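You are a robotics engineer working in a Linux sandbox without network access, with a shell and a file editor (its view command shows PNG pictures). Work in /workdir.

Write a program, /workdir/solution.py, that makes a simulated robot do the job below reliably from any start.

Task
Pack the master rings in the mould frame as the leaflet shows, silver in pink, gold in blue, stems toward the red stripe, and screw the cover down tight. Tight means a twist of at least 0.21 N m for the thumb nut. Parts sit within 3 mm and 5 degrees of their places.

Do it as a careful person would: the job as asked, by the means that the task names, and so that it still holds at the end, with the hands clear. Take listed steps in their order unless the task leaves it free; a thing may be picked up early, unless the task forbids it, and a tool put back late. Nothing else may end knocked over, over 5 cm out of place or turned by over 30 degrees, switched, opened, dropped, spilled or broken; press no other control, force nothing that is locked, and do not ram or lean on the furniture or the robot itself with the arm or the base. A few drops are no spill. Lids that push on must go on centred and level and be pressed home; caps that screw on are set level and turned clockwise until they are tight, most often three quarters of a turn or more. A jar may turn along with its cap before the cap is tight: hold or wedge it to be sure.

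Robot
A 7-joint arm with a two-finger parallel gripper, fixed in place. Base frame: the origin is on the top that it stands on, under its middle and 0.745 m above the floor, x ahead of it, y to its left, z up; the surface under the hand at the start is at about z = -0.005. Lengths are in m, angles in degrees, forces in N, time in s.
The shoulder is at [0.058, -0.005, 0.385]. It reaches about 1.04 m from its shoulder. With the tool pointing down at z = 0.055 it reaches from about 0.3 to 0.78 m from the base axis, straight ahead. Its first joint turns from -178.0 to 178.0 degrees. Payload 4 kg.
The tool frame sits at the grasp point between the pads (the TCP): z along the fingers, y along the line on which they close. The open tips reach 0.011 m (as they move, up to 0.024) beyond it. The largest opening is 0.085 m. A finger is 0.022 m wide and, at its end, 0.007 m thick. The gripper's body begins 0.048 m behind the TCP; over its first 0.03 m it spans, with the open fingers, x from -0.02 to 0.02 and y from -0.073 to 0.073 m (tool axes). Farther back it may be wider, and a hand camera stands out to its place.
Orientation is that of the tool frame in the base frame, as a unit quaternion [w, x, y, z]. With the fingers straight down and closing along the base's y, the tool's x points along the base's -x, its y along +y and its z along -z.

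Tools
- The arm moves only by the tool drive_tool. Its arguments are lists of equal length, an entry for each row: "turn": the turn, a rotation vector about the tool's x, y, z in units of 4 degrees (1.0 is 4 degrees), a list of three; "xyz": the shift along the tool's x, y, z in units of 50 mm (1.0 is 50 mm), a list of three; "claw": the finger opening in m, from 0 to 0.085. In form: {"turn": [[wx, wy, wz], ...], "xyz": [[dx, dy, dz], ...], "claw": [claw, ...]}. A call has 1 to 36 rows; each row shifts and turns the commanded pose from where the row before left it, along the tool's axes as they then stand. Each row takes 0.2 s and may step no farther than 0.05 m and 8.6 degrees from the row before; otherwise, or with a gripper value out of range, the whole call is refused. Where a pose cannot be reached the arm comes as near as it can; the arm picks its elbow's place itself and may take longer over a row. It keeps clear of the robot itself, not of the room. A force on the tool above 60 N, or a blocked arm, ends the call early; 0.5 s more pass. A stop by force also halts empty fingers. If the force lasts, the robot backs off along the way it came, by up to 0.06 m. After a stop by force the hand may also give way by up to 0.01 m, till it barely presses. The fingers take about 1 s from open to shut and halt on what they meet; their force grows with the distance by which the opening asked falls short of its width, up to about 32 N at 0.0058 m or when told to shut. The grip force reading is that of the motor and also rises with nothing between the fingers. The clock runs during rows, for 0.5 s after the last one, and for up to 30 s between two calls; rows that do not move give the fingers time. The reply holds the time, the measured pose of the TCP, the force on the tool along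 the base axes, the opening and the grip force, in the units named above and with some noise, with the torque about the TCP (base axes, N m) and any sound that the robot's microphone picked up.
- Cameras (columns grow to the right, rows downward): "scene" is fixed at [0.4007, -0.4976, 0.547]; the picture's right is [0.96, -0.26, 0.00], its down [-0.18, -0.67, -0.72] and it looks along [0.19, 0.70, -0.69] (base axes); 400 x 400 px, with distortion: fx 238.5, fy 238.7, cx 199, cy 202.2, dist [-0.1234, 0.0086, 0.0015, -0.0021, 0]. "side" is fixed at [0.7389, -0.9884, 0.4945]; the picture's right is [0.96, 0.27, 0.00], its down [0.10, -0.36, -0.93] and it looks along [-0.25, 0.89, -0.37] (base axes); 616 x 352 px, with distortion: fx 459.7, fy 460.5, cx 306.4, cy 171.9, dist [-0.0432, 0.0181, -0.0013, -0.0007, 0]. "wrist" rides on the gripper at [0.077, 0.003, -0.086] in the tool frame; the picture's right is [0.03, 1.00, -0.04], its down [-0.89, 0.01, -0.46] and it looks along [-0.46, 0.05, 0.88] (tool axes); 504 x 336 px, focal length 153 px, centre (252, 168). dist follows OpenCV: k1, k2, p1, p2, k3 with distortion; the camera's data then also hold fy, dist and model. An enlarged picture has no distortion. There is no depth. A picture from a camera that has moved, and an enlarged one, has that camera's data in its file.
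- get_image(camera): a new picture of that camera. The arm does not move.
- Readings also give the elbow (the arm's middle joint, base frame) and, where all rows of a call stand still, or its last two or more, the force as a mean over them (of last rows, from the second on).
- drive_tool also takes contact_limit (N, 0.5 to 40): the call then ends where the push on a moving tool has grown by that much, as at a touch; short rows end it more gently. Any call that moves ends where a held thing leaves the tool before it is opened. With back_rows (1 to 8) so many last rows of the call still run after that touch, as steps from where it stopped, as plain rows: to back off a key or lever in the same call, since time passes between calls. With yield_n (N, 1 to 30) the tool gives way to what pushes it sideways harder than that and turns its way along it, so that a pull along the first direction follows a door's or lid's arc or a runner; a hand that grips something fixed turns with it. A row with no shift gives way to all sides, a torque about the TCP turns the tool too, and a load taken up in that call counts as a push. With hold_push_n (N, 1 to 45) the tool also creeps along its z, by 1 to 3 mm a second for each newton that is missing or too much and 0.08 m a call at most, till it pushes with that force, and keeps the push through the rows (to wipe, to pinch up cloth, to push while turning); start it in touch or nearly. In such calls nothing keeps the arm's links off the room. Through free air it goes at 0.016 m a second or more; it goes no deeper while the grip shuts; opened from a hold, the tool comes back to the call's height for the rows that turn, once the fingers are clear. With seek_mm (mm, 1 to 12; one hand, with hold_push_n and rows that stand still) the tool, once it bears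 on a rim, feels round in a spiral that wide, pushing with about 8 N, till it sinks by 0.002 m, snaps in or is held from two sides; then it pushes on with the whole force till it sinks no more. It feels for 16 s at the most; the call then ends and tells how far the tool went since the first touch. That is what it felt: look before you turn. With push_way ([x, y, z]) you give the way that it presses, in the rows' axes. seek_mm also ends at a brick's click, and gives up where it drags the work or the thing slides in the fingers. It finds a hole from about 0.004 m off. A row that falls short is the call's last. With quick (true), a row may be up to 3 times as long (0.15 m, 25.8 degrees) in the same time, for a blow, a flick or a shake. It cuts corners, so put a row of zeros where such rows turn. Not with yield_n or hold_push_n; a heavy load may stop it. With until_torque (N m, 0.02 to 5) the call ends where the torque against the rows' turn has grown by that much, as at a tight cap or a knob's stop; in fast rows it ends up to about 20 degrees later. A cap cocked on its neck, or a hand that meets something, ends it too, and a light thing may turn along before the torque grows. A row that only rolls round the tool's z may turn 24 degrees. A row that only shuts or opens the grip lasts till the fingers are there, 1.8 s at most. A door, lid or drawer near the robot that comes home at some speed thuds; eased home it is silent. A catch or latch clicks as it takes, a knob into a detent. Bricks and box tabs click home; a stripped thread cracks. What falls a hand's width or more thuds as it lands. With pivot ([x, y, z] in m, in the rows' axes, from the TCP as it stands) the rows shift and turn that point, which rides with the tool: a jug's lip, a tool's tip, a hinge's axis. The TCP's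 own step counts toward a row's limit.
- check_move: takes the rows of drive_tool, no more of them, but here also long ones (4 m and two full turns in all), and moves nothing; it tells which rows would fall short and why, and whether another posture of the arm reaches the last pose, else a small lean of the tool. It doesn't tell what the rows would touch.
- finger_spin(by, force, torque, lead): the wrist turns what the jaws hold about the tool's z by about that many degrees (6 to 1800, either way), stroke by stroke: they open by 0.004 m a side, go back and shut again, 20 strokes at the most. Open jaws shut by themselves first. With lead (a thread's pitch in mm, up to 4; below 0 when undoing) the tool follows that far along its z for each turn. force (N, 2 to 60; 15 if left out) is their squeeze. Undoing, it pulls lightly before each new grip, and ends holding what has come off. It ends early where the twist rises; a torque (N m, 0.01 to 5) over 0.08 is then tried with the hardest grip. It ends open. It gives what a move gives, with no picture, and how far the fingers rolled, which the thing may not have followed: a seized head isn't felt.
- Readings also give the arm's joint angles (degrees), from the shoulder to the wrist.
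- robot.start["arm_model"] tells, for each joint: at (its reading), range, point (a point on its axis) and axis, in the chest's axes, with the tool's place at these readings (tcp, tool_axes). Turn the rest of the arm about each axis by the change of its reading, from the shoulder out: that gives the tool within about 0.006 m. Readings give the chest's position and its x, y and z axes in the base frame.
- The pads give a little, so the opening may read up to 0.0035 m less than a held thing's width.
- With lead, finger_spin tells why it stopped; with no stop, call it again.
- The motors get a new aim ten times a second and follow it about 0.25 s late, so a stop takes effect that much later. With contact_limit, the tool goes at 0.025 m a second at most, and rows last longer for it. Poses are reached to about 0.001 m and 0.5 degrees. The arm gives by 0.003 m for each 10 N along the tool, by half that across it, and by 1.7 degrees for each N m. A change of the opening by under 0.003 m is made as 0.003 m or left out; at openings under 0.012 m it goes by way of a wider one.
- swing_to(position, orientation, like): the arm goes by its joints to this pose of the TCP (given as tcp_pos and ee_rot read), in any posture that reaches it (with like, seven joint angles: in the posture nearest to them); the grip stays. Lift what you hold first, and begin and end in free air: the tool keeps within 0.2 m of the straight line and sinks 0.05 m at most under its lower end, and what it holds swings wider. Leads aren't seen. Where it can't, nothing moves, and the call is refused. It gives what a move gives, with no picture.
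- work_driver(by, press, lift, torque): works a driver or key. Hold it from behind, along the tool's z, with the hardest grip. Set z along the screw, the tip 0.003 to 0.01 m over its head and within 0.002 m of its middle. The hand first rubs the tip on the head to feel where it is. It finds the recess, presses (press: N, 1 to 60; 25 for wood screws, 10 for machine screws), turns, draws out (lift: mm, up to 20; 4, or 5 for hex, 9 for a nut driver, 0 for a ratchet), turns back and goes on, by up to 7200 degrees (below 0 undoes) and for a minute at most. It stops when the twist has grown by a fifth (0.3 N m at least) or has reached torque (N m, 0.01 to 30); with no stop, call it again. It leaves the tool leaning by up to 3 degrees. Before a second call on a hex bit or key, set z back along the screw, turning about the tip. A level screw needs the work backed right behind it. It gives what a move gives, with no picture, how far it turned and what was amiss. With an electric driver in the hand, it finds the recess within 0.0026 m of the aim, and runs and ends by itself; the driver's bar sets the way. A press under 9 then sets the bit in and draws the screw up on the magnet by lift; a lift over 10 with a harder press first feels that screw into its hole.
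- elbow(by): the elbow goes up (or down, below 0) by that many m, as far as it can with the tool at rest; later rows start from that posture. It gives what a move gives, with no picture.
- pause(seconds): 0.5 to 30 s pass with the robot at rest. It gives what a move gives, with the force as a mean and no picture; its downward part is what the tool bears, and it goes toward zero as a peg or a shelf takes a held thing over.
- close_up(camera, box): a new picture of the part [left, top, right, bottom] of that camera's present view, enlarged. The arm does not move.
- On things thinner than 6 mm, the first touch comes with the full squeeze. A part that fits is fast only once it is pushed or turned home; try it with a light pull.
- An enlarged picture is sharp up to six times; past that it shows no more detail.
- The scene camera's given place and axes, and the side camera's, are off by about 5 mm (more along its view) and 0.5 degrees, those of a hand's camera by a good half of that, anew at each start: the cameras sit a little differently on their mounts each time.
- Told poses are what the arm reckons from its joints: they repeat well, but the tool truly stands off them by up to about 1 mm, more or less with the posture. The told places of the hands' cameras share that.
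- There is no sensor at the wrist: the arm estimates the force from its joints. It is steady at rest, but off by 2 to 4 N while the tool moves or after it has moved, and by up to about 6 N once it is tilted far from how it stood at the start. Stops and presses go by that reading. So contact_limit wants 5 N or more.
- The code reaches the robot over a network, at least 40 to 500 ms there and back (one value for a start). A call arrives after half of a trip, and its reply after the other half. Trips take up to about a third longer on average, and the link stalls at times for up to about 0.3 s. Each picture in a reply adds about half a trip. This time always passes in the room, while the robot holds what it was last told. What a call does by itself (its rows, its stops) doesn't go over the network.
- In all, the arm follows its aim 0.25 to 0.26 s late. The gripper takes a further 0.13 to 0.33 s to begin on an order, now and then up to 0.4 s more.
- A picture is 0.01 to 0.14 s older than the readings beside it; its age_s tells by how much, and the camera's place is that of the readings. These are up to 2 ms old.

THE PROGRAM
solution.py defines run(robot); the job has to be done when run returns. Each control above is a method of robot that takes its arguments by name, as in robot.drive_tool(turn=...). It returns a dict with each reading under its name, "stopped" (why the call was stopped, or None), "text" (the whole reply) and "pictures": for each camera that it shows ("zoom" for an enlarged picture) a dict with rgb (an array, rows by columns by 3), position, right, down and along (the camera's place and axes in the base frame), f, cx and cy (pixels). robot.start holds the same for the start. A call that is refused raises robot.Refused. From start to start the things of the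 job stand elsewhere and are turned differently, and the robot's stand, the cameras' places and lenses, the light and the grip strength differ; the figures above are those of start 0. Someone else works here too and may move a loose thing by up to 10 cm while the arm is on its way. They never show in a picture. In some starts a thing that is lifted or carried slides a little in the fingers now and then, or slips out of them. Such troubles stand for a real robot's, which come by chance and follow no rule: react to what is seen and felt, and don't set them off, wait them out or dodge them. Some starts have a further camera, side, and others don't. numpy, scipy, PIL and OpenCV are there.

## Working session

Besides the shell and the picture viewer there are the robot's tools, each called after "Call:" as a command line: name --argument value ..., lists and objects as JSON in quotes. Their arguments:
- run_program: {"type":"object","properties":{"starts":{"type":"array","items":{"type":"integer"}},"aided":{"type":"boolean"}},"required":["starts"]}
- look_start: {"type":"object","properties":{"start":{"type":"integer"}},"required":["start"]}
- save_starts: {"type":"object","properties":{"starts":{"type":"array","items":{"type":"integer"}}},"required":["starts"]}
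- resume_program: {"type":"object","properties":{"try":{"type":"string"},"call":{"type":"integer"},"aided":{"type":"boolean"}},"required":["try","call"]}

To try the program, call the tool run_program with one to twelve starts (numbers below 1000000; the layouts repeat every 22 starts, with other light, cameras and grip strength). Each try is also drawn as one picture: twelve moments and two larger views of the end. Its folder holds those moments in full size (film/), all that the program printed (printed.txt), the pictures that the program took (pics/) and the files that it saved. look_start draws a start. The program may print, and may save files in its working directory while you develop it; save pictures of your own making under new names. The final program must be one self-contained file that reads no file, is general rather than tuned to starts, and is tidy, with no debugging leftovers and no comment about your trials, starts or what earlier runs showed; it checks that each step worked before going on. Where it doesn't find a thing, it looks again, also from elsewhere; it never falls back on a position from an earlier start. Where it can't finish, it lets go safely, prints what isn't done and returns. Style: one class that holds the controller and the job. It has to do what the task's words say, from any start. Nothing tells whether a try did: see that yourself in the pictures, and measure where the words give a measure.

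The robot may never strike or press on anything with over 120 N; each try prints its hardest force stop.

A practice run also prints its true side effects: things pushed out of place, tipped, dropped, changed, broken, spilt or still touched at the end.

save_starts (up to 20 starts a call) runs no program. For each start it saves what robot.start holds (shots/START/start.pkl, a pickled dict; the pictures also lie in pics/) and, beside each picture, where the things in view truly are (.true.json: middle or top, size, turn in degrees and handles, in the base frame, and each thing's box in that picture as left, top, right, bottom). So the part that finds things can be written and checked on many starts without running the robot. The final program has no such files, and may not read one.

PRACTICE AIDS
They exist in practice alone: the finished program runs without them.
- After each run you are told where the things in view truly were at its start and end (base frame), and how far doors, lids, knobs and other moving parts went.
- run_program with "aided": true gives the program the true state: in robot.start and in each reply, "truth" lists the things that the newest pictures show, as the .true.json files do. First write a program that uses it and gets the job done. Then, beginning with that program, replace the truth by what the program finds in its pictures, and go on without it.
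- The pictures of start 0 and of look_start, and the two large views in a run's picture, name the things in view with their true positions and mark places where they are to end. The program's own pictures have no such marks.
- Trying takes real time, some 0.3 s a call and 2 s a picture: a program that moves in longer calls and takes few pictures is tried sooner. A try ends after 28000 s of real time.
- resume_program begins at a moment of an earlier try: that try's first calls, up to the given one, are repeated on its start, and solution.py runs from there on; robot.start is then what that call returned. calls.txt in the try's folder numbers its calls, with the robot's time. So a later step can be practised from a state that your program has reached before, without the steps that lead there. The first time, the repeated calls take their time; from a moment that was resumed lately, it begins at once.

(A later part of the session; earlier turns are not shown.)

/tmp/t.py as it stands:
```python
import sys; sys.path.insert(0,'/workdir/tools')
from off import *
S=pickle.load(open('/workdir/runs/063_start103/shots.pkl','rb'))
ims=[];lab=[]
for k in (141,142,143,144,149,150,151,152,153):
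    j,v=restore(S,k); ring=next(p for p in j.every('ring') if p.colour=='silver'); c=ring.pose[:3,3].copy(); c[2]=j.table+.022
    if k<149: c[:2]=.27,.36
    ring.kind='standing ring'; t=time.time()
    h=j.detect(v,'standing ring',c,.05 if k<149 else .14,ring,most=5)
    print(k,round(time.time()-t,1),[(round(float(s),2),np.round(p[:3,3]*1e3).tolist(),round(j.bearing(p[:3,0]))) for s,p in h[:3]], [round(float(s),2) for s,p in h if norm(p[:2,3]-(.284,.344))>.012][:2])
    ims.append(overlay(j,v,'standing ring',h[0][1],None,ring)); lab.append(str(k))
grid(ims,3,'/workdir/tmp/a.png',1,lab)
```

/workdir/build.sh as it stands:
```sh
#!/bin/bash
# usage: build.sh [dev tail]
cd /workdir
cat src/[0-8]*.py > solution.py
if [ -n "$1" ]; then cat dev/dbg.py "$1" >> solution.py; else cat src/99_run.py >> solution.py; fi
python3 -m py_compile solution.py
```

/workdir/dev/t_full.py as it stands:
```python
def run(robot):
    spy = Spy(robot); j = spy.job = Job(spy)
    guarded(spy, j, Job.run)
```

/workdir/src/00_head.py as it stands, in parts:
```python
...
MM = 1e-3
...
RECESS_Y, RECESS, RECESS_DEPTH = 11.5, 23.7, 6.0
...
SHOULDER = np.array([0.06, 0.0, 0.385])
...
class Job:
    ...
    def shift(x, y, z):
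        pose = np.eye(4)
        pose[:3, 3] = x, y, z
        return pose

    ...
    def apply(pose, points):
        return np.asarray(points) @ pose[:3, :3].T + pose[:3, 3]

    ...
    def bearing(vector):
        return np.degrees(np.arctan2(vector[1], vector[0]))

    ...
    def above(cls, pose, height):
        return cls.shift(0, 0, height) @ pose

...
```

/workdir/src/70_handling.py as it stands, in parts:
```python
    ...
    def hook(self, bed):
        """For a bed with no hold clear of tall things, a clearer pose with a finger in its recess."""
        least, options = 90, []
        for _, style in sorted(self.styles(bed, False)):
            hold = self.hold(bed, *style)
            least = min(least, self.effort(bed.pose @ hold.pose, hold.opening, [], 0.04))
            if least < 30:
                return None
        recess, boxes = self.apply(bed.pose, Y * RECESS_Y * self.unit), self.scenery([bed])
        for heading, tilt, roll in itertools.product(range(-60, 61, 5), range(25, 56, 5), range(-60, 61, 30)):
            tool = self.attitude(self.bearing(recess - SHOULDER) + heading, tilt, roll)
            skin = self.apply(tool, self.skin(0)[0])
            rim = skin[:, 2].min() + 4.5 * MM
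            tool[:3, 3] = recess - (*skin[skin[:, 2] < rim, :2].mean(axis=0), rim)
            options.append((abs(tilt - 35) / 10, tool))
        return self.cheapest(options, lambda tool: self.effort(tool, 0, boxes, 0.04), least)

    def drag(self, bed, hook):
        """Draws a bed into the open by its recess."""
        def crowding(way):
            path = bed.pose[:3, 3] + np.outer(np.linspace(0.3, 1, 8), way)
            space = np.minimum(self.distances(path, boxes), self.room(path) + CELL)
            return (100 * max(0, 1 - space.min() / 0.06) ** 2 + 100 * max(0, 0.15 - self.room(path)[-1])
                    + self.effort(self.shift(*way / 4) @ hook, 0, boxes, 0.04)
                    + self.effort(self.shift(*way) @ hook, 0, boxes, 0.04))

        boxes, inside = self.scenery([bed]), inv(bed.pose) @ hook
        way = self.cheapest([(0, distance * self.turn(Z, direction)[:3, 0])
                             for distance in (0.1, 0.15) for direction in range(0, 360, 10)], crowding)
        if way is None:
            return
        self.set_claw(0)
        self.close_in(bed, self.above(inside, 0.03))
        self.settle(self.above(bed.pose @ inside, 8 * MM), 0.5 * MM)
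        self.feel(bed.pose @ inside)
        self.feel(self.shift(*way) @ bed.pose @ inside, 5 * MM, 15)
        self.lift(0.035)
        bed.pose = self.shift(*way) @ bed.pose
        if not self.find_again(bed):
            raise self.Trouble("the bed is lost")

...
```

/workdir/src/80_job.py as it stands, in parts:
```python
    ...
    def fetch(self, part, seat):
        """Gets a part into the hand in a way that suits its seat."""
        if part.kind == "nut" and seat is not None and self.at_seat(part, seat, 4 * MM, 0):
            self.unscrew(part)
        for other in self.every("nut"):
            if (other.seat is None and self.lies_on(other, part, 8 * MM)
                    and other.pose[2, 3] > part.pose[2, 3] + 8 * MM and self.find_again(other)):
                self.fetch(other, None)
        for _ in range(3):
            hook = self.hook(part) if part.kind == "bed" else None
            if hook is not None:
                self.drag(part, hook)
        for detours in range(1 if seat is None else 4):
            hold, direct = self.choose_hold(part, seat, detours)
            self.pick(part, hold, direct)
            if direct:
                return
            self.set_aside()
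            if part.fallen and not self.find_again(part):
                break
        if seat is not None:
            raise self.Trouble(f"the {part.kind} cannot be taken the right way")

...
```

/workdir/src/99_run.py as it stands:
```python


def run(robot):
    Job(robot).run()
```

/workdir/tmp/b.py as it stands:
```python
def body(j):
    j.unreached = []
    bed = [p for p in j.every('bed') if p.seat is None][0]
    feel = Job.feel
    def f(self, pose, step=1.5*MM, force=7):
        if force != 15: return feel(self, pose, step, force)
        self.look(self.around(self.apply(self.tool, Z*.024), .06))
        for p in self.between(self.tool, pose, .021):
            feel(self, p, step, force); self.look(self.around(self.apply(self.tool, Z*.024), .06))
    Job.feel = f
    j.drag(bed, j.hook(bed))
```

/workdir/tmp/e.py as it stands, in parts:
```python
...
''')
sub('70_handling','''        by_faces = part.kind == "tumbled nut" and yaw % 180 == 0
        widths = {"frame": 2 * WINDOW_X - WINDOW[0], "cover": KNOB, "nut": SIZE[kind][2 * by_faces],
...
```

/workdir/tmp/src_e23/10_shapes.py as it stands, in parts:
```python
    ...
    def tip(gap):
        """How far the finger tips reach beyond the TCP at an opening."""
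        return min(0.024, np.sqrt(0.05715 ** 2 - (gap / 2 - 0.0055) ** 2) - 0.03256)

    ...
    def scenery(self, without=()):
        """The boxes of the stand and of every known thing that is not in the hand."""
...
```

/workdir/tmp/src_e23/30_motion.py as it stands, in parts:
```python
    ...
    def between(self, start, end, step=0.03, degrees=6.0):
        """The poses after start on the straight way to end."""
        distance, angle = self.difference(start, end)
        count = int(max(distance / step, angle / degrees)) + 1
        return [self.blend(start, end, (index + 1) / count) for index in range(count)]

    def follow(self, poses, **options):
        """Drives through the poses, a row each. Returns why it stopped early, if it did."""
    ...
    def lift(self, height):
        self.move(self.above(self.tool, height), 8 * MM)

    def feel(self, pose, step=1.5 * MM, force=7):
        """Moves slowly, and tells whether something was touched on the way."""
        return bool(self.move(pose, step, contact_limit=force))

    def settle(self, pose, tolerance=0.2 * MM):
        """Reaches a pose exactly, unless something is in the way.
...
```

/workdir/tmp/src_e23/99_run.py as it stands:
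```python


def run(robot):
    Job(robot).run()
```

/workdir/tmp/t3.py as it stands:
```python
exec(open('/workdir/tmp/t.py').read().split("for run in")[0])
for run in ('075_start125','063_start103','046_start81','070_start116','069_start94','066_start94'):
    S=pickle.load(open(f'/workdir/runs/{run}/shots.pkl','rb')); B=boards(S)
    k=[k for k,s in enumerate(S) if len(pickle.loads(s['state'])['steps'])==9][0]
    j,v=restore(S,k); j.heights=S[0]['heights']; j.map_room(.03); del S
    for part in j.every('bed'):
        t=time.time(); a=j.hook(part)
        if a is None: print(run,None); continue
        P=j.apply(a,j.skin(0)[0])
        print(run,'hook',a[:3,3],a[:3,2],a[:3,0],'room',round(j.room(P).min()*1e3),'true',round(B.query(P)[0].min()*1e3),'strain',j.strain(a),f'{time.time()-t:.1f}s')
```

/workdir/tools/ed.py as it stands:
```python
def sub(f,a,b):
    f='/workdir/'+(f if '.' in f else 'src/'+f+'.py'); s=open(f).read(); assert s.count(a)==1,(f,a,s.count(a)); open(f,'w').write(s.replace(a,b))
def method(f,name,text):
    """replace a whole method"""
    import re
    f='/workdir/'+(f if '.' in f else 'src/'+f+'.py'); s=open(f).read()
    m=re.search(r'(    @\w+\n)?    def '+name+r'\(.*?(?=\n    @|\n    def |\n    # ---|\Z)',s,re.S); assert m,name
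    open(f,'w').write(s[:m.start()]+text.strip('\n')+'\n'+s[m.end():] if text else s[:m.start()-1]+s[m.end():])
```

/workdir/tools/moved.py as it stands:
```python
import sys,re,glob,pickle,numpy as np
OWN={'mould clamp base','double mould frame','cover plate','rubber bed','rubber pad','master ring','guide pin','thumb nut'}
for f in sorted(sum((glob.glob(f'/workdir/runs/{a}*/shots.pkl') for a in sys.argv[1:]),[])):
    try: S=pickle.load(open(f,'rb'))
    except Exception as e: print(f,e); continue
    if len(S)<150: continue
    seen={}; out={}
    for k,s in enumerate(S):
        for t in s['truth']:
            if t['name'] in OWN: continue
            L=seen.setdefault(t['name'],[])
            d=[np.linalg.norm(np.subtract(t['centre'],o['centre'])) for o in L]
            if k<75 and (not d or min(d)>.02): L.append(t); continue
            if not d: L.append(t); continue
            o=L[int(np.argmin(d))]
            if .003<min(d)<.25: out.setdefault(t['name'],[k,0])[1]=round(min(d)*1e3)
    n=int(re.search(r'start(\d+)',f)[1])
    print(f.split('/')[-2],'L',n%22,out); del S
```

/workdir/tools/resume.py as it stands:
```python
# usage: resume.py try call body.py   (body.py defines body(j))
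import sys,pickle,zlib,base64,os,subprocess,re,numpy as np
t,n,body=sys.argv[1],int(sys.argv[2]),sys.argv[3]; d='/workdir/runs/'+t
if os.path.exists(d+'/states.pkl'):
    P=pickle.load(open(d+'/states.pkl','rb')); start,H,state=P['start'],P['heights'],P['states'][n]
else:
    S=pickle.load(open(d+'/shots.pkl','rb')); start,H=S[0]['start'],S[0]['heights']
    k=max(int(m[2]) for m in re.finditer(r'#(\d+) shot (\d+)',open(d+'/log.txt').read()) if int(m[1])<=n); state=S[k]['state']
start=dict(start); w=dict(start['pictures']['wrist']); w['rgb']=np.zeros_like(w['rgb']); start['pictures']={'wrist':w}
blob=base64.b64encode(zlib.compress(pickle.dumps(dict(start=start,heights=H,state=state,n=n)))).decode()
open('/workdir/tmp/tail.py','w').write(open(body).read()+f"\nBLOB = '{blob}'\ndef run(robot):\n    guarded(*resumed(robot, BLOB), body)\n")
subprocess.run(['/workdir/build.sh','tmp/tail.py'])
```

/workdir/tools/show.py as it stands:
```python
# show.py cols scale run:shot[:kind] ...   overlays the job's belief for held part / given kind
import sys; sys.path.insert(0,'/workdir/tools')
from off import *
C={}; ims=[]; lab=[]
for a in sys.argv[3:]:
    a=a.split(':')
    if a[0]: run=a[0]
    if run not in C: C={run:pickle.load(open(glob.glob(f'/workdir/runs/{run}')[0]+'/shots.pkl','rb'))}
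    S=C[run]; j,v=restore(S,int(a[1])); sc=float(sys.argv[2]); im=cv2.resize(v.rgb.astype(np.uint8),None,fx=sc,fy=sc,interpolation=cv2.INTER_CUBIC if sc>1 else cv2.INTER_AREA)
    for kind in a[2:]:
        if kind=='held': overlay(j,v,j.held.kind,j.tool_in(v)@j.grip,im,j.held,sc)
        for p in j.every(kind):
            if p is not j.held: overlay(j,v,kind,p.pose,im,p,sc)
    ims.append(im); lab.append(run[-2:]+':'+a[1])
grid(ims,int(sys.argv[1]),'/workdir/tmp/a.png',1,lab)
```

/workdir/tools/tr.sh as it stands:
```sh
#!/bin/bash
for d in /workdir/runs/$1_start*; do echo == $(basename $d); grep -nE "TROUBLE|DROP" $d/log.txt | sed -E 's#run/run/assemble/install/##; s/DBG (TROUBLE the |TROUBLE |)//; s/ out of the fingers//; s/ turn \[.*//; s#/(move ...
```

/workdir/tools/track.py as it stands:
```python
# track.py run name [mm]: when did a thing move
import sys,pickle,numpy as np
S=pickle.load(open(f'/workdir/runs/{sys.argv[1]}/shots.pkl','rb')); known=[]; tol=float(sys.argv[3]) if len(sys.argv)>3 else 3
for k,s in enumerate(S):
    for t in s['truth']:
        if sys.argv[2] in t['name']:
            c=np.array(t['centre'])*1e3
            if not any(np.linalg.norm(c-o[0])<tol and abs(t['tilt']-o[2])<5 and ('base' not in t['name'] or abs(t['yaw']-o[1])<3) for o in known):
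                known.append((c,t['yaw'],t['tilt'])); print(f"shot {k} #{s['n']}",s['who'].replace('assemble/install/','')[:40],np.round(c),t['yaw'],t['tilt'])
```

Call:
resume_program --try "075_start125" --call 461 --aided true

```text
start 125: the program ran to its end; ended at 863 s after 75 calls; force stops 0; side effects: none; picture: runs/080_start125/film.png
truly, at the start (base frame, m): mould clamp base middle [0.221, 0.414, 0.02], turned -113.0 degrees; double mould frame middle [0.186, 0.203, 0.002], turned -17.0 degrees; cover plate middle [0.134, 0.663, 0.006], turned -77.0 degrees; guide pin middle [0.323, 0.25, 0.016], turned 162.0 degrees; rubber bed middle [0.257, 0.604, -0.001], turned -74.0 degrees; master ring middle [0.358, 0.461, 0.017], turned -91.0 degrees; rubber pad middle [0.242, 0.778, 0.008], turned -70.0 degrees; guide pin middle [0.328, 0.211, 0.016], turned 55.0 degrees; rubber bed middle [0.541, 0.694, -0.001], turned -112.0 degrees; master ring middle [0.358, 0.402, 0.017], turned -90.0 degrees; rubber pad middle [0.323, 0.049, 0.008], turned -91.0 degrees; thumb nut middle [0.302, 0.093, 0.0], turned 152.0 degrees; thumb nut middle [0.378, 0.25, 0.0], turned -71.0 degrees
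truly, at the end (base frame, m): mould clamp base middle [0.221, 0.414, 0.02], turned -113.0 degrees; double mould frame middle [0.221, 0.415, 0.016], turned 67.0 degrees; cover plate middle [0.134, 0.663, 0.006], turned -77.0 degrees; rubber bed middle [0.234, 0.444, 0.012], turned -113.0 degrees; master ring middle [0.358, 0.461, 0.017], turned -91.0 degrees; rubber pad middle [0.242, 0.778, 0.008], turned -70.0 degrees; guide pin middle [0.186, 0.429, 0.018], turned 123.0 degrees; rubber bed middle [0.496, 0.694, -0.001], turned -134.0 degrees; master ring middle [0.358, 0.402, 0.017], turned -90.0 degrees; rubber pad middle [0.323, 0.049, 0.008], turned -91.0 degrees; thumb nut middle [0.302, 0.093, 0.0], turned 152.0 degrees; thumb nut middle [0.378, 0.25, 0.0], turned -71.0 degrees; wooden block middle [0.242, 0.778, -0.001], turned -70.0 degrees; ring rest middle [0.372, 0.431, 0.005], turned -90.0 degrees; leaflet middle [0.524, 0.415, 0.123], turned -90.0 degrees; talc jar middle [0.617, 0.84, 0.044], turned -159.0 degrees
real 65 cpu 8 MB 277
```

```bash
cd /workdir; grep -n "DBG find\|DBG drag\|TROUB\|drag/feel\|choose\|blocked" runs/080_start125/log.txt | cut -c1-200 | head -40; python tools/track.py 080_start125 'rubber bed'; python tools/show.py 3 0.7 080_start125:2 :3 :4 :6 :8 :10
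```

```text
38:#493 t805.6 drag/feel 6 {'contact_limit': 7} [542.6 691.   27.2] q [ 67  92   2  16  40  54 -46] F [1.4, 2.2, -1.4] M [-0.22, -0.02, 0.13] gap 0.0 21.3 
40:#495 t807.4 drag/feel 4 {'contact_limit': 15} [524.7 694.3  27.1] q [ 68  91   2  20  40  53 -49] F [1.4, 1.2, -0.6] M [0.06, -0.09, 0.02] gap 0.0 20.6 
42:#497 t809.2 drag/feel 4 {'contact_limit': 15} [506.  697.6  28.7] q [ 70  90   3  24  40  53 -52] F [4.1, 2.4, 0.4] M [-0.21, -0.26, 0.16] gap 0.0 21.4 
44:#499 t811.0 drag/feel 4 {'contact_limit': 15} [489.5 700.   29.7] q [ 72  88   4  26  41  52 -55] F [5.5, 1.4, 3.0] M [-0.33, -0.3, 0.0] gap 0.0 20.5 
46:#501 t813.0 drag/feel 5 {'contact_limit': 15} [468.5 704.9  29.2] q [ 73  87   4  28  41  52 -56] F [4.2, 0.8, 5.5] M [-0.25, -0.39, -0.11] gap 0.0 21.1 
48:#503 t814.9 drag/feel 4 {'contact_limit': 15} [447.5 709.9  28.8] q [ 75  87   4  28  40  54 -57] F [3.0, 1.8, 4.4] M [-0.15, -0.18, 0.29] gap 0.0 16.1 
50:#505 t817.5 drag/feel 4 {'contact_limit': 15} [432.9 706.7  20.8] q [ 76  87   5  31  40  53 -59] F [1.8, 1.8, -2.9] M [-0.31, -0.17, 0.04] gap 0.0 21.6 
52:#507 t819.5 drag/feel 5 {'contact_limit': 15} [413.3 712.9  27.2] q [ 78  86   6  32  41  54 -62] F [2.4, 1.1, -1.7] M [-0.16, 0.02, 0.09] gap 0.0 21.1 
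54:#509 t821.5 drag/feel 4 {'contact_limit': 15} [395.2 717.6  27.3] q [ 80  86   5  31  40  55 -62] F [1.1, 2.0, -1.9] M [-0.17, -0.16, 0.12] gap 0.0 20.9 
87:DBG find_again bed True [495.7 694.7   4.3] -134.0 cpu 1.3
88:DBG drag [542.74 690.66  27.91] [ 0.63  0.11 -0.77] [0.57 0.6  0.56] room -5 -> [495.7 694.7   4.3] -134.0 cpu 5.4
shot 0 #468 drag/close_in/sight/look [234. 444.  12.] -113.0 0
shot 0 #468 drag/close_in/sight/look [541. 694.  -1.] -112.0 0
shot 5 #496 drag/look [531. 697.  -1.] -116.0 0
shot 6 #498 drag/look [514. 702.  -1.] -122.0 0
shot 7 #500 drag/look [499. 704.  -1.] -123.0 0
shot 9 #504 drag/look [495. 706.  11.] -123.0 19
shot 10 #506 drag/look [496. 694.  -1.] -134.0 0
```

View /workdir/tmp/a.png

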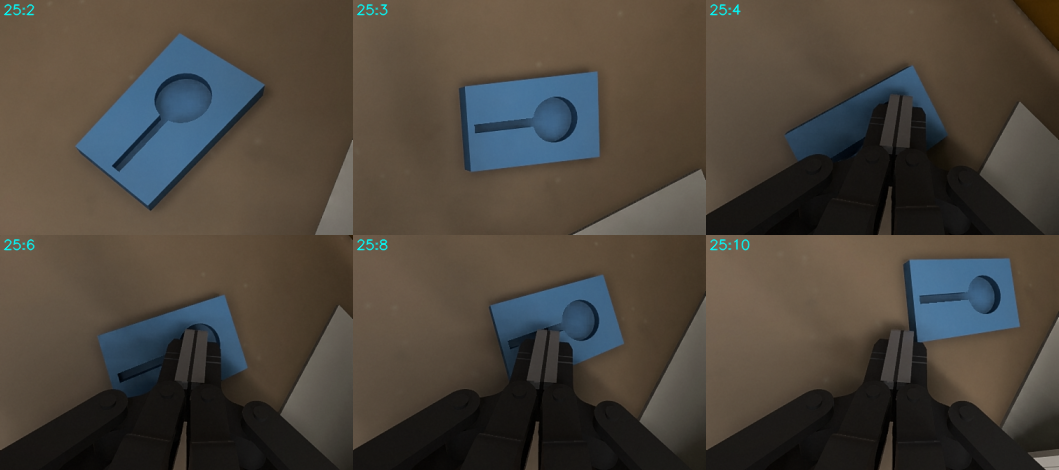

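```bash
cd /workdir; export OMP_NUM_THREADS=1; python - <<'EOF'
import sys; sys.path.insert(0,'tools')
from ed import *
sub('70_handling','''        for heading, tilt, roll in itertools.product(range(-60, 61, 5), range(25, 56, 5), range(-60, 61, 30)):
            tool = self.attitude(self.bearing(recess - SHOULDER) + heading, tilt, roll)
            skin = self.apply(tool, self.skin(0)[0])
            rim = skin[:, 2].min() + 4.5 * MM
            tool[:3, 3] = recess - (*skin[skin[:, 2] < rim, :2].mean(axis=0), rim)
            options.append((abs(tilt - 35) / 10, tool))
''','''        for heading, tilt in itertools.product(range(-60, 61, 3), range(25, 46, 5)):
            attitude = self.attitude(self.bearing(floor - SHOULDER) + heading, tilt, 0)
            options.append((tilt / 10, self.shift(*floor) @ attitude @ self.shift(0.011, 0, -self.tip(0))))
''')
sub('70_handling','''        recess, boxes = self.apply(bed.pose, Y * RECESS_Y * self.unit), self.scenery([bed])
''','''        floor = self.apply(bed.pose, np.multiply((0, RECESS_Y, -RECESS_DEPTH), self.unit))
        boxes = self.scenery([bed])
''')
sub('70_handling','''        self.settle(self.above(bed.pose @ inside, 8 * MM), 0.5 * MM)
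        self.feel(bed.pose @ inside)
        self.feel(self.shift(*way) @ bed.pose @ inside, 5 * MM, 15)
''','''        self.settle(self.above(bed.pose @ inside, 0.01), 0.5 * MM)
        self.feel(self.above(bed.pose @ inside, -3 * MM))
        self.lift(1.5 * MM)
        self.feel(self.shift(*way) @ self.tool, 5 * MM, 15)
''')
EOF
sed -i "s/,'070_start116','069_start94','066_start94'//" tmp/t3.py; python tmp/t3.py; python tools/resume.py 075_start125 461 tmp/b.py
```

```text
075_start125 None
075_start125 hook [0.544 0.689 0.025] [ 0.634  0.107 -0.766] [0.755 0.127 0.643] room -10 true 1 strain 1.781592599813564 0.8s
063_start103 None
063_start103 hook [0.544 0.688 0.024] [ 0.634  0.106 -0.766] [0.756 0.127 0.643] room -9 true 2 strain 1.757342648350102 0.8s
046_start81 None
046_start81 hook [0.545 0.688 0.024] [ 0.634  0.106 -0.766] [0.756 0.127 0.643] room -12 true 2 strain 1.791778180854727 0.7s
```

Call:
resume_program --try "075_start125" --call 461 --aided true

```text
start 125: the program ran to its end; ended at 843 s after 61 calls; force stops 0; side effects: none; picture: runs/081_start125/film.png
truly, at the start (base frame, m): mould clamp base middle [0.221, 0.414, 0.02], turned -113.0 degrees; double mould frame middle [0.186, 0.203, 0.002], turned -17.0 degrees; cover plate middle [0.134, 0.663, 0.006], turned -77.0 degrees; guide pin middle [0.323, 0.25, 0.016], turned 162.0 degrees; rubber bed middle [0.257, 0.604, -0.001], turned -74.0 degrees; master ring middle [0.358, 0.461, 0.017], turned -91.0 degrees; rubber pad middle [0.242, 0.778, 0.008], turned -70.0 degrees; guide pin middle [0.328, 0.211, 0.016], turned 55.0 degrees; rubber bed middle [0.541, 0.694, -0.001], turned -112.0 degrees; master ring middle [0.358, 0.402, 0.017], turned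 -90.0 degrees; rubber pad middle [0.323, 0.049, 0.008], turned -91.0 degrees; thumb nut middle [0.302, 0.093, 0.0], turned 152.0 degrees; thumb nut middle [0.378, 0.25, 0.0], turned -71.0 degrees
truly, at the end (base frame, m): mould clamp base middle [0.221, 0.414, 0.02], turned -113.0 degrees; double mould frame middle [0.221, 0.415, 0.016], turned 67.0 degrees; cover plate middle [0.134, 0.663, 0.006], turned -77.0 degrees; rubber bed middle [0.234, 0.444, 0.012], turned -113.0 degrees; master ring middle [0.358, 0.461, 0.017], turned -91.0 degrees; rubber pad middle [0.242, 0.778, 0.008], turned -70.0 degrees; guide pin middle [0.186, 0.429, 0.018], turned 123.0 degrees; rubber bed middle [0.4, 0.718, -0.001], turned -98.0 degrees; master ring middle [0.358, 0.402, 0.017], turned -90.0 degrees; rubber pad middle [0.323, 0.049, 0.008], turned -91.0 degrees; thumb nut middle [0.302, 0.093, 0.0], turned 152.0 degrees; thumb nut middle [0.378, 0.25, 0.0], turned -71.0 degrees; wooden block middle [0.242, 0.778, -0.001], turned -70.0 degrees; ring rest middle [0.372, 0.431, 0.005], turned -90.0 degrees; talc jar middle [0.617, 0.84, 0.044], turned -159.0 degrees; leaflet middle [0.526, 0.413, 0.123], turned -91.0 degrees
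real 66 cpu 7 MB 277
```

```bash
cd /workdir; grep -n "DBG find\|DBG drag\|TROUB\|drag/feel\|drag/lift\|choose\|blocked" runs/081_start125/log.txt | cut -c1-200 | head -40; python tools/track.py 081_start125 'rubber bed'; python tools/track.py 081_start125 leaflet
```

```text
36:#491 t805.8 drag/feel 9 {'contact_limit': 7} [544.4 689.5  23.1] q [ 67  93   3  16  38  54 -76] F [1.3, 1.4, 0.7] M [-0.28, -0.09, 0.11] gap 0.0 20.5 
37:#492 t806.7 drag/lift 1  [544.4 689.5  23.1] q [ 67  93   3  16  38  54 -76] F [2.1, 2.3, -0.1] M [-0.26, -0.11, 0.12] gap 0.0 21.3 
39:#494 t808.6 drag/feel 4 {'contact_limit': 15} [526.8 692.   23.5] q [ 68  90   4  22  39  52 -80] F [3.4, 0.1, 2.1] M [-0.24, -0.03, 0.11] gap 0.0 21.9 
41:#496 t810.4 drag/feel 4 {'contact_limit': 15} [508.2 696.2  23.8] q [ 70  90   4  23  39  53 -82] F [4.5, 1.4, 2.3] M [-0.07, -0.21, 0.16] gap 0.0 20.7 
43:#498 t812.2 drag/feel 4 {'contact_limit': 15} [489.2 698.7  22.9] q [ 72  88   5  28  40  51 -85] F [3.7, 1.2, 3.3] M [-0.06, -0.21, 0.24] gap 0.0 16.0 
45:#500 t814.0 drag/feel 4 {'contact_limit': 15} [469.5 702.4  23. ] q [ 73  88   2  27  43  53 -86] F [3.3, 1.3, 1.6] M [-0.14, -0.34, -0.05] gap 0.0 20.8 
47:#502 t815.8 drag/feel 4 {'contact_limit': 15} [452.  706.2  23.2] q [ 74  88   3  29  43  53 -89] F [4.2, 2.2, 1.4] M [-0.05, -0.04, -0.09] gap 0.0 20.8 
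49:#504 t817.6 drag/feel 4 {'contact_limit': 15} [434.8 709.2  24.6] q [ 76  87   3  30  43  54 -90] F [4.6, 0.8, 2.0] M [-0.07, -0.14, 0.1] gap 0.0 20.7 
51:#506 t819.8 drag/feel 4 {'contact_limit': 15} [416.7 711.6  23.7] q [ 78  87   4  32  43  54 -92] F [2.5, 2.2, -1.2] M [-0.15, 0.11, 0.07] gap 0.0 21.2 stopped in row 4: the force on the tool chang
53:#508 t821.8 drag/feel 5 {'contact_limit': 15} [397.9 716.1  25.6] q [ 79  86   4  32  43  54 -94] F [3.0, 1.0, 1.1] M [-0.06, -0.12, 0.11] gap 0.0 20.8 
55:#510 t823.8 drag/lift 5  [397.3 715.6  58. ] q [ 79  82   4  35  42  55 -92] F [0.6, 1.9, -2.4] M [-0.2, -0.25, 0.11] gap 0.0 21.1 
71:DBG find_again bed True [400.2 718.7   4. ] -97.6 cpu 0.5
72:DBG drag [544.32 688.7   24.81] [ 0.63  0.11 -0.77] [0.76 0.13 0.64] room -10 -> [400.2 718.7   4. ] -97.6 cpu 5.3
shot 0 #468 drag/close_in/sight/look [234. 444.  12.] -113.0 0
shot 0 #468 drag/close_in/sight/look [541. 694.  -1.] -112.0 0
shot 5 #495 drag/look [530. 696.  -1.] -111.0 0
shot 6 #497 drag/look [512. 700.  -1.] -108.0 0
shot 7 #499 drag/look [492. 702.  -1.] -103.0 0
shot 8 #501 drag/look [471. 706.  -1.] -100.0 0
shot 9 #503 drag/look [454. 709.  -1.] -97.0 0
shot 10 #505 drag/look [438. 712.  -1.] -98.0 0
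shot 11 #507 drag/look [419. 715.  -1.] -100.0 0
shot 12 #509 drag/look [402. 719.  -1.] -98.0 0
shot 0 #468 drag/close_in/sight/look [524. 415. 123.] -90.0 0
```

```bash
cd /workdir; export OMP_NUM_THREADS=1; python - <<'EOF'
import sys; sys.path.insert(0,'tools')
from ed import *
sub('70_handling','''        for heading, tilt in itertools.product(range(-60, 61, 3), range(25, 46, 5)):
            attitude = self.attitude(self.bearing(floor - SHOULDER) + heading, tilt, 0)
''','''        for heading, tilt, roll in itertools.product(range(-60, 61, 2), range(25, 46, 5), (0, 10, -10)):
            attitude = self.attitude(self.bearing(floor - SHOULDER) + heading, tilt, roll)
''')
sub('70_handling','''        self.lift(1.5 * MM)
        self.feel(self.shift(*way) @ self.tool, 5 * MM, 15)
''','''        start = self.above(self.tool, 2.5 * MM)
        self.follow(self.between(start, self.shift(*way) @ start, 5 * MM), contact_limit=20)
''')
sub('80_job','''            if hook is not None:
                self.drag(part, hook)
''','''            if hook is None:
                break
            self.drag(part, hook)
''')
EOF
python tmp/t3.py; ./build.sh dev/t_full.py
```

```text
075_start125 None
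075_start125 hook [0.542 0.687 0.024] [ 0.702  0.081 -0.707] [ 0.712 -0.093  0.696] room -9 true 3 strain 1.7984906148252582 1.8s
063_start103 None
063_start103 hook [0.542 0.69  0.023] [ 0.699  0.105 -0.707] [0.663 0.275 0.696] room -8 true 2 strain 1.5398207899868455 1.9s
046_start81 None
046_start81 hook [0.544 0.69  0.024] [ 0.632  0.117 -0.766] [0.71  0.308 0.633] room -9 true 1 strain 1.6957077142575994 1.7s
```

Call:
run_program --starts '[147,169,128,129]' --aided true

```text
start 147: the program ran to its end; ended at 2157 s after 1296 calls; force stops 0; side effects: none; picture: runs/082_start147/film.png
truly, at the start (base frame, m): mould clamp base middle [0.221, 0.414, 0.02], turned -113.0 degrees; double mould frame middle [0.186, 0.204, 0.002], turned -16.0 degrees; cover plate middle [0.134, 0.663, 0.006], turned -77.0 degrees; guide pin middle [0.323, 0.25, 0.016], turned 162.0 degrees; rubber bed middle [0.257, 0.604, -0.001], turned -74.0 degrees; master ring middle [0.357, 0.461, 0.017], turned -91.0 degrees; rubber pad middle [0.242, 0.778, 0.008], turned -70.0 degrees; guide pin middle [0.328, 0.211, 0.016], turned 55.0 degrees; rubber bed middle [0.541, 0.694, -0.001], turned -112.0 degrees; master ring middle [0.357, 0.402, 0.017], turned -90.0 degrees; rubber pad middle [0.323, 0.049, 0.008], turned -91.0 degrees; thumb nut middle [0.302, 0.093, 0.0], turned 152.0 degrees; thumb nut middle [0.378, 0.25, 0.0], turned -71.0 degrees; leaflet middle [0.524, 0.416, 0.123], turned -90.0 degrees; ring rest middle [0.371, 0.432, 0.005], turned -90.0 degrees; pin block middle [0.331, 0.186, 0.001], turned -83.0 degrees
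truly, at the end (base frame, m): mould clamp base middle [0.221, 0.414, 0.02], turned -114.0 degrees; double mould frame middle [0.221, 0.415, 0.016], turned 66.0 degrees; cover plate middle [0.221, 0.414, 0.039], turned -114.0 degrees; guide pin middle [0.255, 0.399, 0.018], turned -136.0 degrees; rubber bed middle [0.233, 0.444, 0.012], turned -114.0 degrees; master ring middle [0.231, 0.444, 0.015], turned -114.0 degrees; rubber pad middle [0.233, 0.444, 0.022], turned -114.0 degrees; guide pin middle [0.186, 0.429, 0.018], turned 126.0 degrees; rubber bed middle [0.208, 0.385, 0.012], turned -114.0 degrees; master ring middle [0.206, 0.386, 0.015], turned -114.0 degrees; rubber pad middle [0.208, 0.385, 0.022], turned 66.0 degrees; thumb nut middle [0.252, 0.485, 0.038], turned -114.0 degrees; thumb nut middle [0.19, 0.343, 0.038], turned 98.0 degrees; ring rest middle [0.372, 0.433, 0.005], turned -90.0 degrees; leaflet middle [0.524, 0.416, 0.123], turned -90.0 degrees; wooden block middle [0.242, 0.778, -0.001], turned -70.0 degrees
The mould is packed, and both nuts are tight.
real 2093 cpu 208 MB 504

start 169: the program ran to its end; ended at 1719 s after 1083 calls; force stops 0; side effects: none; picture: runs/082_start169/film.png
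truly, at the start (base frame, m): mould clamp base middle [0.221, 0.414, 0.02], turned -113.0 degrees; double mould frame middle [0.186, 0.204, 0.002], turned -16.0 degrees; cover plate middle [0.134, 0.663, 0.006], turned -77.0 degrees; guide pin middle [0.323, 0.25, 0.016], turned 162.0 degrees; rubber bed middle [0.257, 0.604, -0.001], turned -74.0 degrees; master ring middle [0.357, 0.461, 0.017], turned -91.0 degrees; rubber pad middle [0.242, 0.778, 0.008], turned -70.0 degrees; guide pin middle [0.328, 0.211, 0.016], turned 55.0 degrees; rubber bed middle [0.541, 0.694, -0.001], turned -112.0 degrees; master ring middle [0.357, 0.402, 0.017], turned -90.0 degrees; rubber pad middle [0.323, 0.049, 0.008], turned -91.0 degrees; thumb nut middle [0.302, 0.093, 0.0], turned 152.0 degrees; thumb nut middle [0.378, 0.25, 0.0], turned -71.0 degrees; ring rest middle [0.371, 0.432, 0.005], turned -90.0 degrees; leaflet middle [0.524, 0.416, 0.123], turned -90.0 degrees; wooden block middle [0.242, 0.778, -0.001], turned -70.0 degrees
truly, at the end (base frame, m): mould clamp base middle [0.221, 0.414, 0.02], turned -113.0 degrees; double mould frame middle [0.22, 0.414, 0.016], turned 66.0 degrees; cover plate middle [0.22, 0.415, 0.039], turned -114.0 degrees; guide pin middle [0.255, 0.399, 0.018], turned -142.0 degrees; rubber bed middle [0.234, 0.444, 0.012], turned -114.0 degrees; master ring middle [0.232, 0.445, 0.015], turned -113.0 degrees; rubber pad middle [0.234, 0.444, 0.022], turned -114.0 degrees; guide pin middle [0.186, 0.43, 0.018], turned 125.0 degrees; rubber bed middle [0.208, 0.385, 0.012], turned -114.0 degrees; master ring middle [0.205, 0.386, 0.015], turned -114.0 degrees; rubber pad middle [0.207, 0.386, 0.022], turned 66.0 degrees; thumb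 nut middle [0.252, 0.485, 0.038], turned -112.0 degrees; thumb nut middle [0.19, 0.343, 0.038], turned 107.0 degrees; pin block middle [0.331, 0.187, 0.001], turned -83.0 degrees; ring rest middle [0.371, 0.433, 0.005], turned -91.0 degrees; wooden block middle [0.323, 0.049, -0.001], turned -91.0 degrees
The mould is packed, and both nuts are tight.
real 1867 cpu 192 MB 503

start 128: the program ran to its end; ended at 2362 s after 1318 calls; force stops 0; side effects: none; picture: runs/082_start128/film.png
truly, at the start (base frame, m): mould clamp base middle [0.339, -0.202, 0.021], turned -15.0 degrees; double mould frame middle [0.24, 0.015, 0.004], turned -63.0 degrees; cover plate middle [0.393, -0.43, 0.007], turned -74.0 degrees; guide pin middle [0.612, -0.134, 0.017], turned 62.0 degrees; rubber bed middle [0.439, 0.002, 0.0], turned -39.0 degrees; master ring middle [0.668, -0.258, 0.018], turned 118.0 degrees; rubber pad middle [0.381, 0.149, 0.011], turned -19.0 degrees; guide pin middle [0.575, -0.124, 0.017], turned -113.0 degrees; rubber bed middle [0.312, 0.244, 0.0], turned -103.0 degrees; master ring middle [0.693, -0.314, 0.018], turned 114.0 degrees; rubber pad middle [0.595, -0.356, 0.011], turned -75.0 degrees; thumb nut middle [0.681, -0.478, 0.002], turned -23.0 degrees; thumb nut middle [0.725, -0.239, 0.002], turned -55.0 degrees; pin block middle [0.552, -0.118, 0.002], turned 165.0 degrees; leaflet middle [0.666, 0.027, 0.127], turned -50.0 degrees; ring rest middle [0.667, -0.292, 0.007], turned 114.0 degrees
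truly, at the end (base frame, m): mould clamp base middle [0.339, -0.202, 0.021], turned -15.0 degrees; double mould frame middle [0.339, -0.201, 0.017], turned 165.0 degrees; cover plate middle [0.339, -0.202, 0.039], turned -15.0 degrees; guide pin middle [0.33, -0.236, 0.019], turned 165.0 degrees; rubber bed middle [0.31, -0.194, 0.014], turned -15.0 degrees; master ring middle [0.309, -0.196, 0.016], turned -14.0 degrees; rubber pad middle [0.309, -0.193, 0.022], turned -15.0 degrees; guide pin middle [0.348, -0.167, 0.019], turned -14.0 degrees; rubber bed middle [0.369, -0.209, 0.014], turned -15.0 degrees; master ring middle [0.369, -0.212, 0.016], turned -15.0 degrees; rubber pad middle [0.369, -0.209, 0.022], turned -15.0 degrees; thumb nut middle [0.41, -0.221, 0.038], turned -57.0 degrees; thumb nut middle [0.268, -0.182, 0.038], turned 62.0 degrees; pin block middle [0.552, -0.118, 0.002], turned 165.0 degrees; wooden block middle [0.594, -0.356, 0.001], turned -75.0 degrees; ring rest middle [0.669, -0.293, 0.007], turned 114.0 degrees
The mould is packed, and both nuts are tight.
real 2599 cpu 181 MB 504

start 129: the program ran to its end; ended at 2484 s after 1466 calls; force stops 0; side effects: none; picture: runs/082_start129/film.png
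truly, at the start (base frame, m): mould clamp base middle [0.46, 0.192, 0.022], turned -137.0 degrees; double mould frame middle [0.231, 0.175, 0.004], turned 27.0 degrees; cover plate middle [0.696, 0.257, 0.008], turned 19.0 degrees; guide pin middle [0.551, 0.466, 0.019], turned -169.0 degrees; rubber bed middle [0.108, 0.62, 0.001], turned -118.0 degrees; master ring middle [0.374, 0.42, 0.018], turned -8.0 degrees; rubber pad middle [0.11, 0.444, 0.011], turned -27.0 degrees; guide pin middle [0.59, 0.461, 0.019], turned 144.0 degrees; rubber bed middle [0.269, 0.319, 0.001], turned -19.0 degrees; master ring middle [0.435, 0.411, 0.018], turned -5.0 degrees; rubber pad middle [0.832, 0.449, 0.011], turned -17.0 degrees; thumb nut middle [0.503, 0.394, 0.002], turned 39.0 degrees; thumb nut middle [0.746, 0.486, 0.002], turned -77.0 degrees; ring rest middle [0.406, 0.43, 0.007], turned -8.0 degrees; leaflet middle [0.416, 0.614, 0.134], turned 4.0 degrees; pin block middle [0.614, 0.458, 0.003], turned -7.0 degrees
truly, at the end (base frame, m): mould clamp base middle [0.46, 0.192, 0.022], turned -137.0 degrees; double mould frame middle [0.46, 0.192, 0.018], turned 43.0 degrees; cover plate middle [0.461, 0.192, 0.041], turned 43.0 degrees; guide pin middle [0.486, 0.165, 0.02], turned -47.0 degrees; master ring middle [0.482, 0.215, 0.017], turned -137.0 degrees; rubber pad middle [0.482, 0.213, 0.024], turned -137.0 degrees; guide pin middle [0.435, 0.219, 0.02], turned -107.0 degrees; rubber bed middle [0.437, 0.17, 0.015], turned -136.0 degrees; master ring middle [0.436, 0.172, 0.017], turned -137.0 degrees; rubber pad middle [0.436, 0.17, 0.024], turned 43.0 degrees; thumb nut middle [0.516, 0.243, 0.04], turned -163.0 degrees; thumb nut middle [0.404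, 0.14, 0.04], turned 112.0 degrees; ring rest middle [0.407, 0.43, 0.007], turned -8.0 degrees; pin block middle [0.614, 0.458, 0.003], turned -6.0 degrees
The mould is packed, and both nuts are tight.
real 2556 cpu 275 MB 504
```

```bash
cd /workdir; tools/tr.sh 082; python tools/moved.py 082; grep -h "DBG drag" runs/082*/log.txt; ./build.sh; awk 'length>110{print FILENAME": "FNR": "length}' solution.py; python -m pyflakes solution.py 2>&1 | head; grep -n "def hook" -A48 solution.py
```

```text
== 082_start128

== 082_start129

635:bed does not sit in its place confirm
698:fingers do not get round the bed pick
759:bed is not where it was pick/close_in
831:bed slipped pick/lift
893:bed slipped place/close_in/try_travel/swing
== 082_start147

644:bed slipped pick/lift +775 +830
== 082_start169

082_start128 L 18 {}
082_start129 L 19 {}
082_start147 L 15 {}
082_start169 L 15 {'leaflet': [124, 5]}
DBG drag [542.   690.19  23.56] [ 0.7   0.1  -0.71] [0.66 0.27 0.7 ] room -7 -> [479.  703.5   5.1] -107.2 cpu 5.3
DBG drag [477.55 697.    23.63] [ 0.7   0.06 -0.71] [0.68 0.23 0.7 ] room 5 -> [385.9 716.2   4.8] -110.5 cpu 4.8
DBG drag [541.8  687.3   23.93] [ 0.7   0.08 -0.71] [ 0.71 -0.09  0.7 ] room -8 -> [400.4 717.5   4.5] -108.2 cpu 3.0
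python3.13: No module named pyflakes
1650:    def hook(self, bed):
1651-        """For a bed with no hold clear of tall things, a clearer pose with a finger in its recess."""
1652-        least, options = 90, []
1653-        for _, style in sorted(self.styles(bed, False)):
1654-            hold = self.hold(bed, *style)
1655-            least = min(least, self.effort(bed.pose @ hold.pose, hold.opening, [], 0.04))
1656-            if least < 30:
1657-                return None
1658-        floor = self.apply(bed.pose, np.multiply((0, RECESS_Y, -RECESS_DEPTH), self.unit))
1659-        boxes = self.scenery([bed])
1660-        for heading, tilt, roll in itertools.product(range(-60, 61, 2), range(25, 46, 5), (0, 10, -10)):
1661-            attitude = self.attitude(self.bearing(floor - SHOULDER) + heading, tilt, roll)
1662-            options.append((tilt / 10, self.shift(*floor) @ attitude @ self.shift(0.011, 0, -self.tip(0))))
1663-        return self.cheapest(options, lambda tool: self.effort(tool, 0, boxes, 0.04), least)
1664-
1665-    def drag(self, bed, hook):
1666-        """Draws a bed into the open by its recess."""
1667-        def crowding(way):
1668-            path = bed.pose[:3, 3] + np.outer(np.linspace(0.3, 1, 8), way)
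1669-            space = np.minimum(self.distances(path, boxes), self.room(path) + CELL)
1670-            return (100 * max(0, 1 - space.min() / 0.06) ** 2 + 100 * max(0, 0.15 - self.room(path)[-1])
1671-                    + self.effort(self.shift(*way / 4) @ hook, 0, boxes, 0.04)
1672-                    + self.effort(self.shift(*way) @ hook, 0, boxes, 0.04))
1673-
1674-        boxes, inside = self.scenery([bed]), inv(bed.pose) @ hook
1675-        way = self.cheapest([(0, distance * self.turn(Z, direction)[:3, 0])
1676-                             for distance in (0.1, 0.15) for direction in range(0, 360, 10)], crowding)
1677-        if way is None:
1678-            return
1679-        self.set_claw(0)
1680-        self.close_in(bed, self.above(inside, 0.03))
1681-        self.settle(self.above(bed.pose @ inside, 0.01), 0.5 * MM)
1682-        self.feel(self.above(bed.pose @ inside, -3 * MM))
1683-        start = self.above(self.tool, 2.5 * MM)
1684-        self.follow(self.between(start, self.shift(*way) @ start, 5 * MM), contact_limit=20)
1685-        self.lift(0.035)
1686-        bed.pose = self.shift(*way) @ bed.pose
1687-        if not self.find_again(bed):
1688-            raise self.Trouble("the bed is lost")
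1689-
1690-    def check_grip(self):
1691-        """Measures how the held part sits in the fingers.
1692-
1693-        One view cannot tell a shift from a slide down, and the latter is far likelier.
1694-        A pin that is seen from its side shows too little.
1695-        """
1696-        part, kind = self.held, self.held.kind
1697-        eye = (inv(self.grip) @ self.mount)[:3, 3]
1698-        if kind == "pin" and eye[2] < norm(eye) / 2:
```

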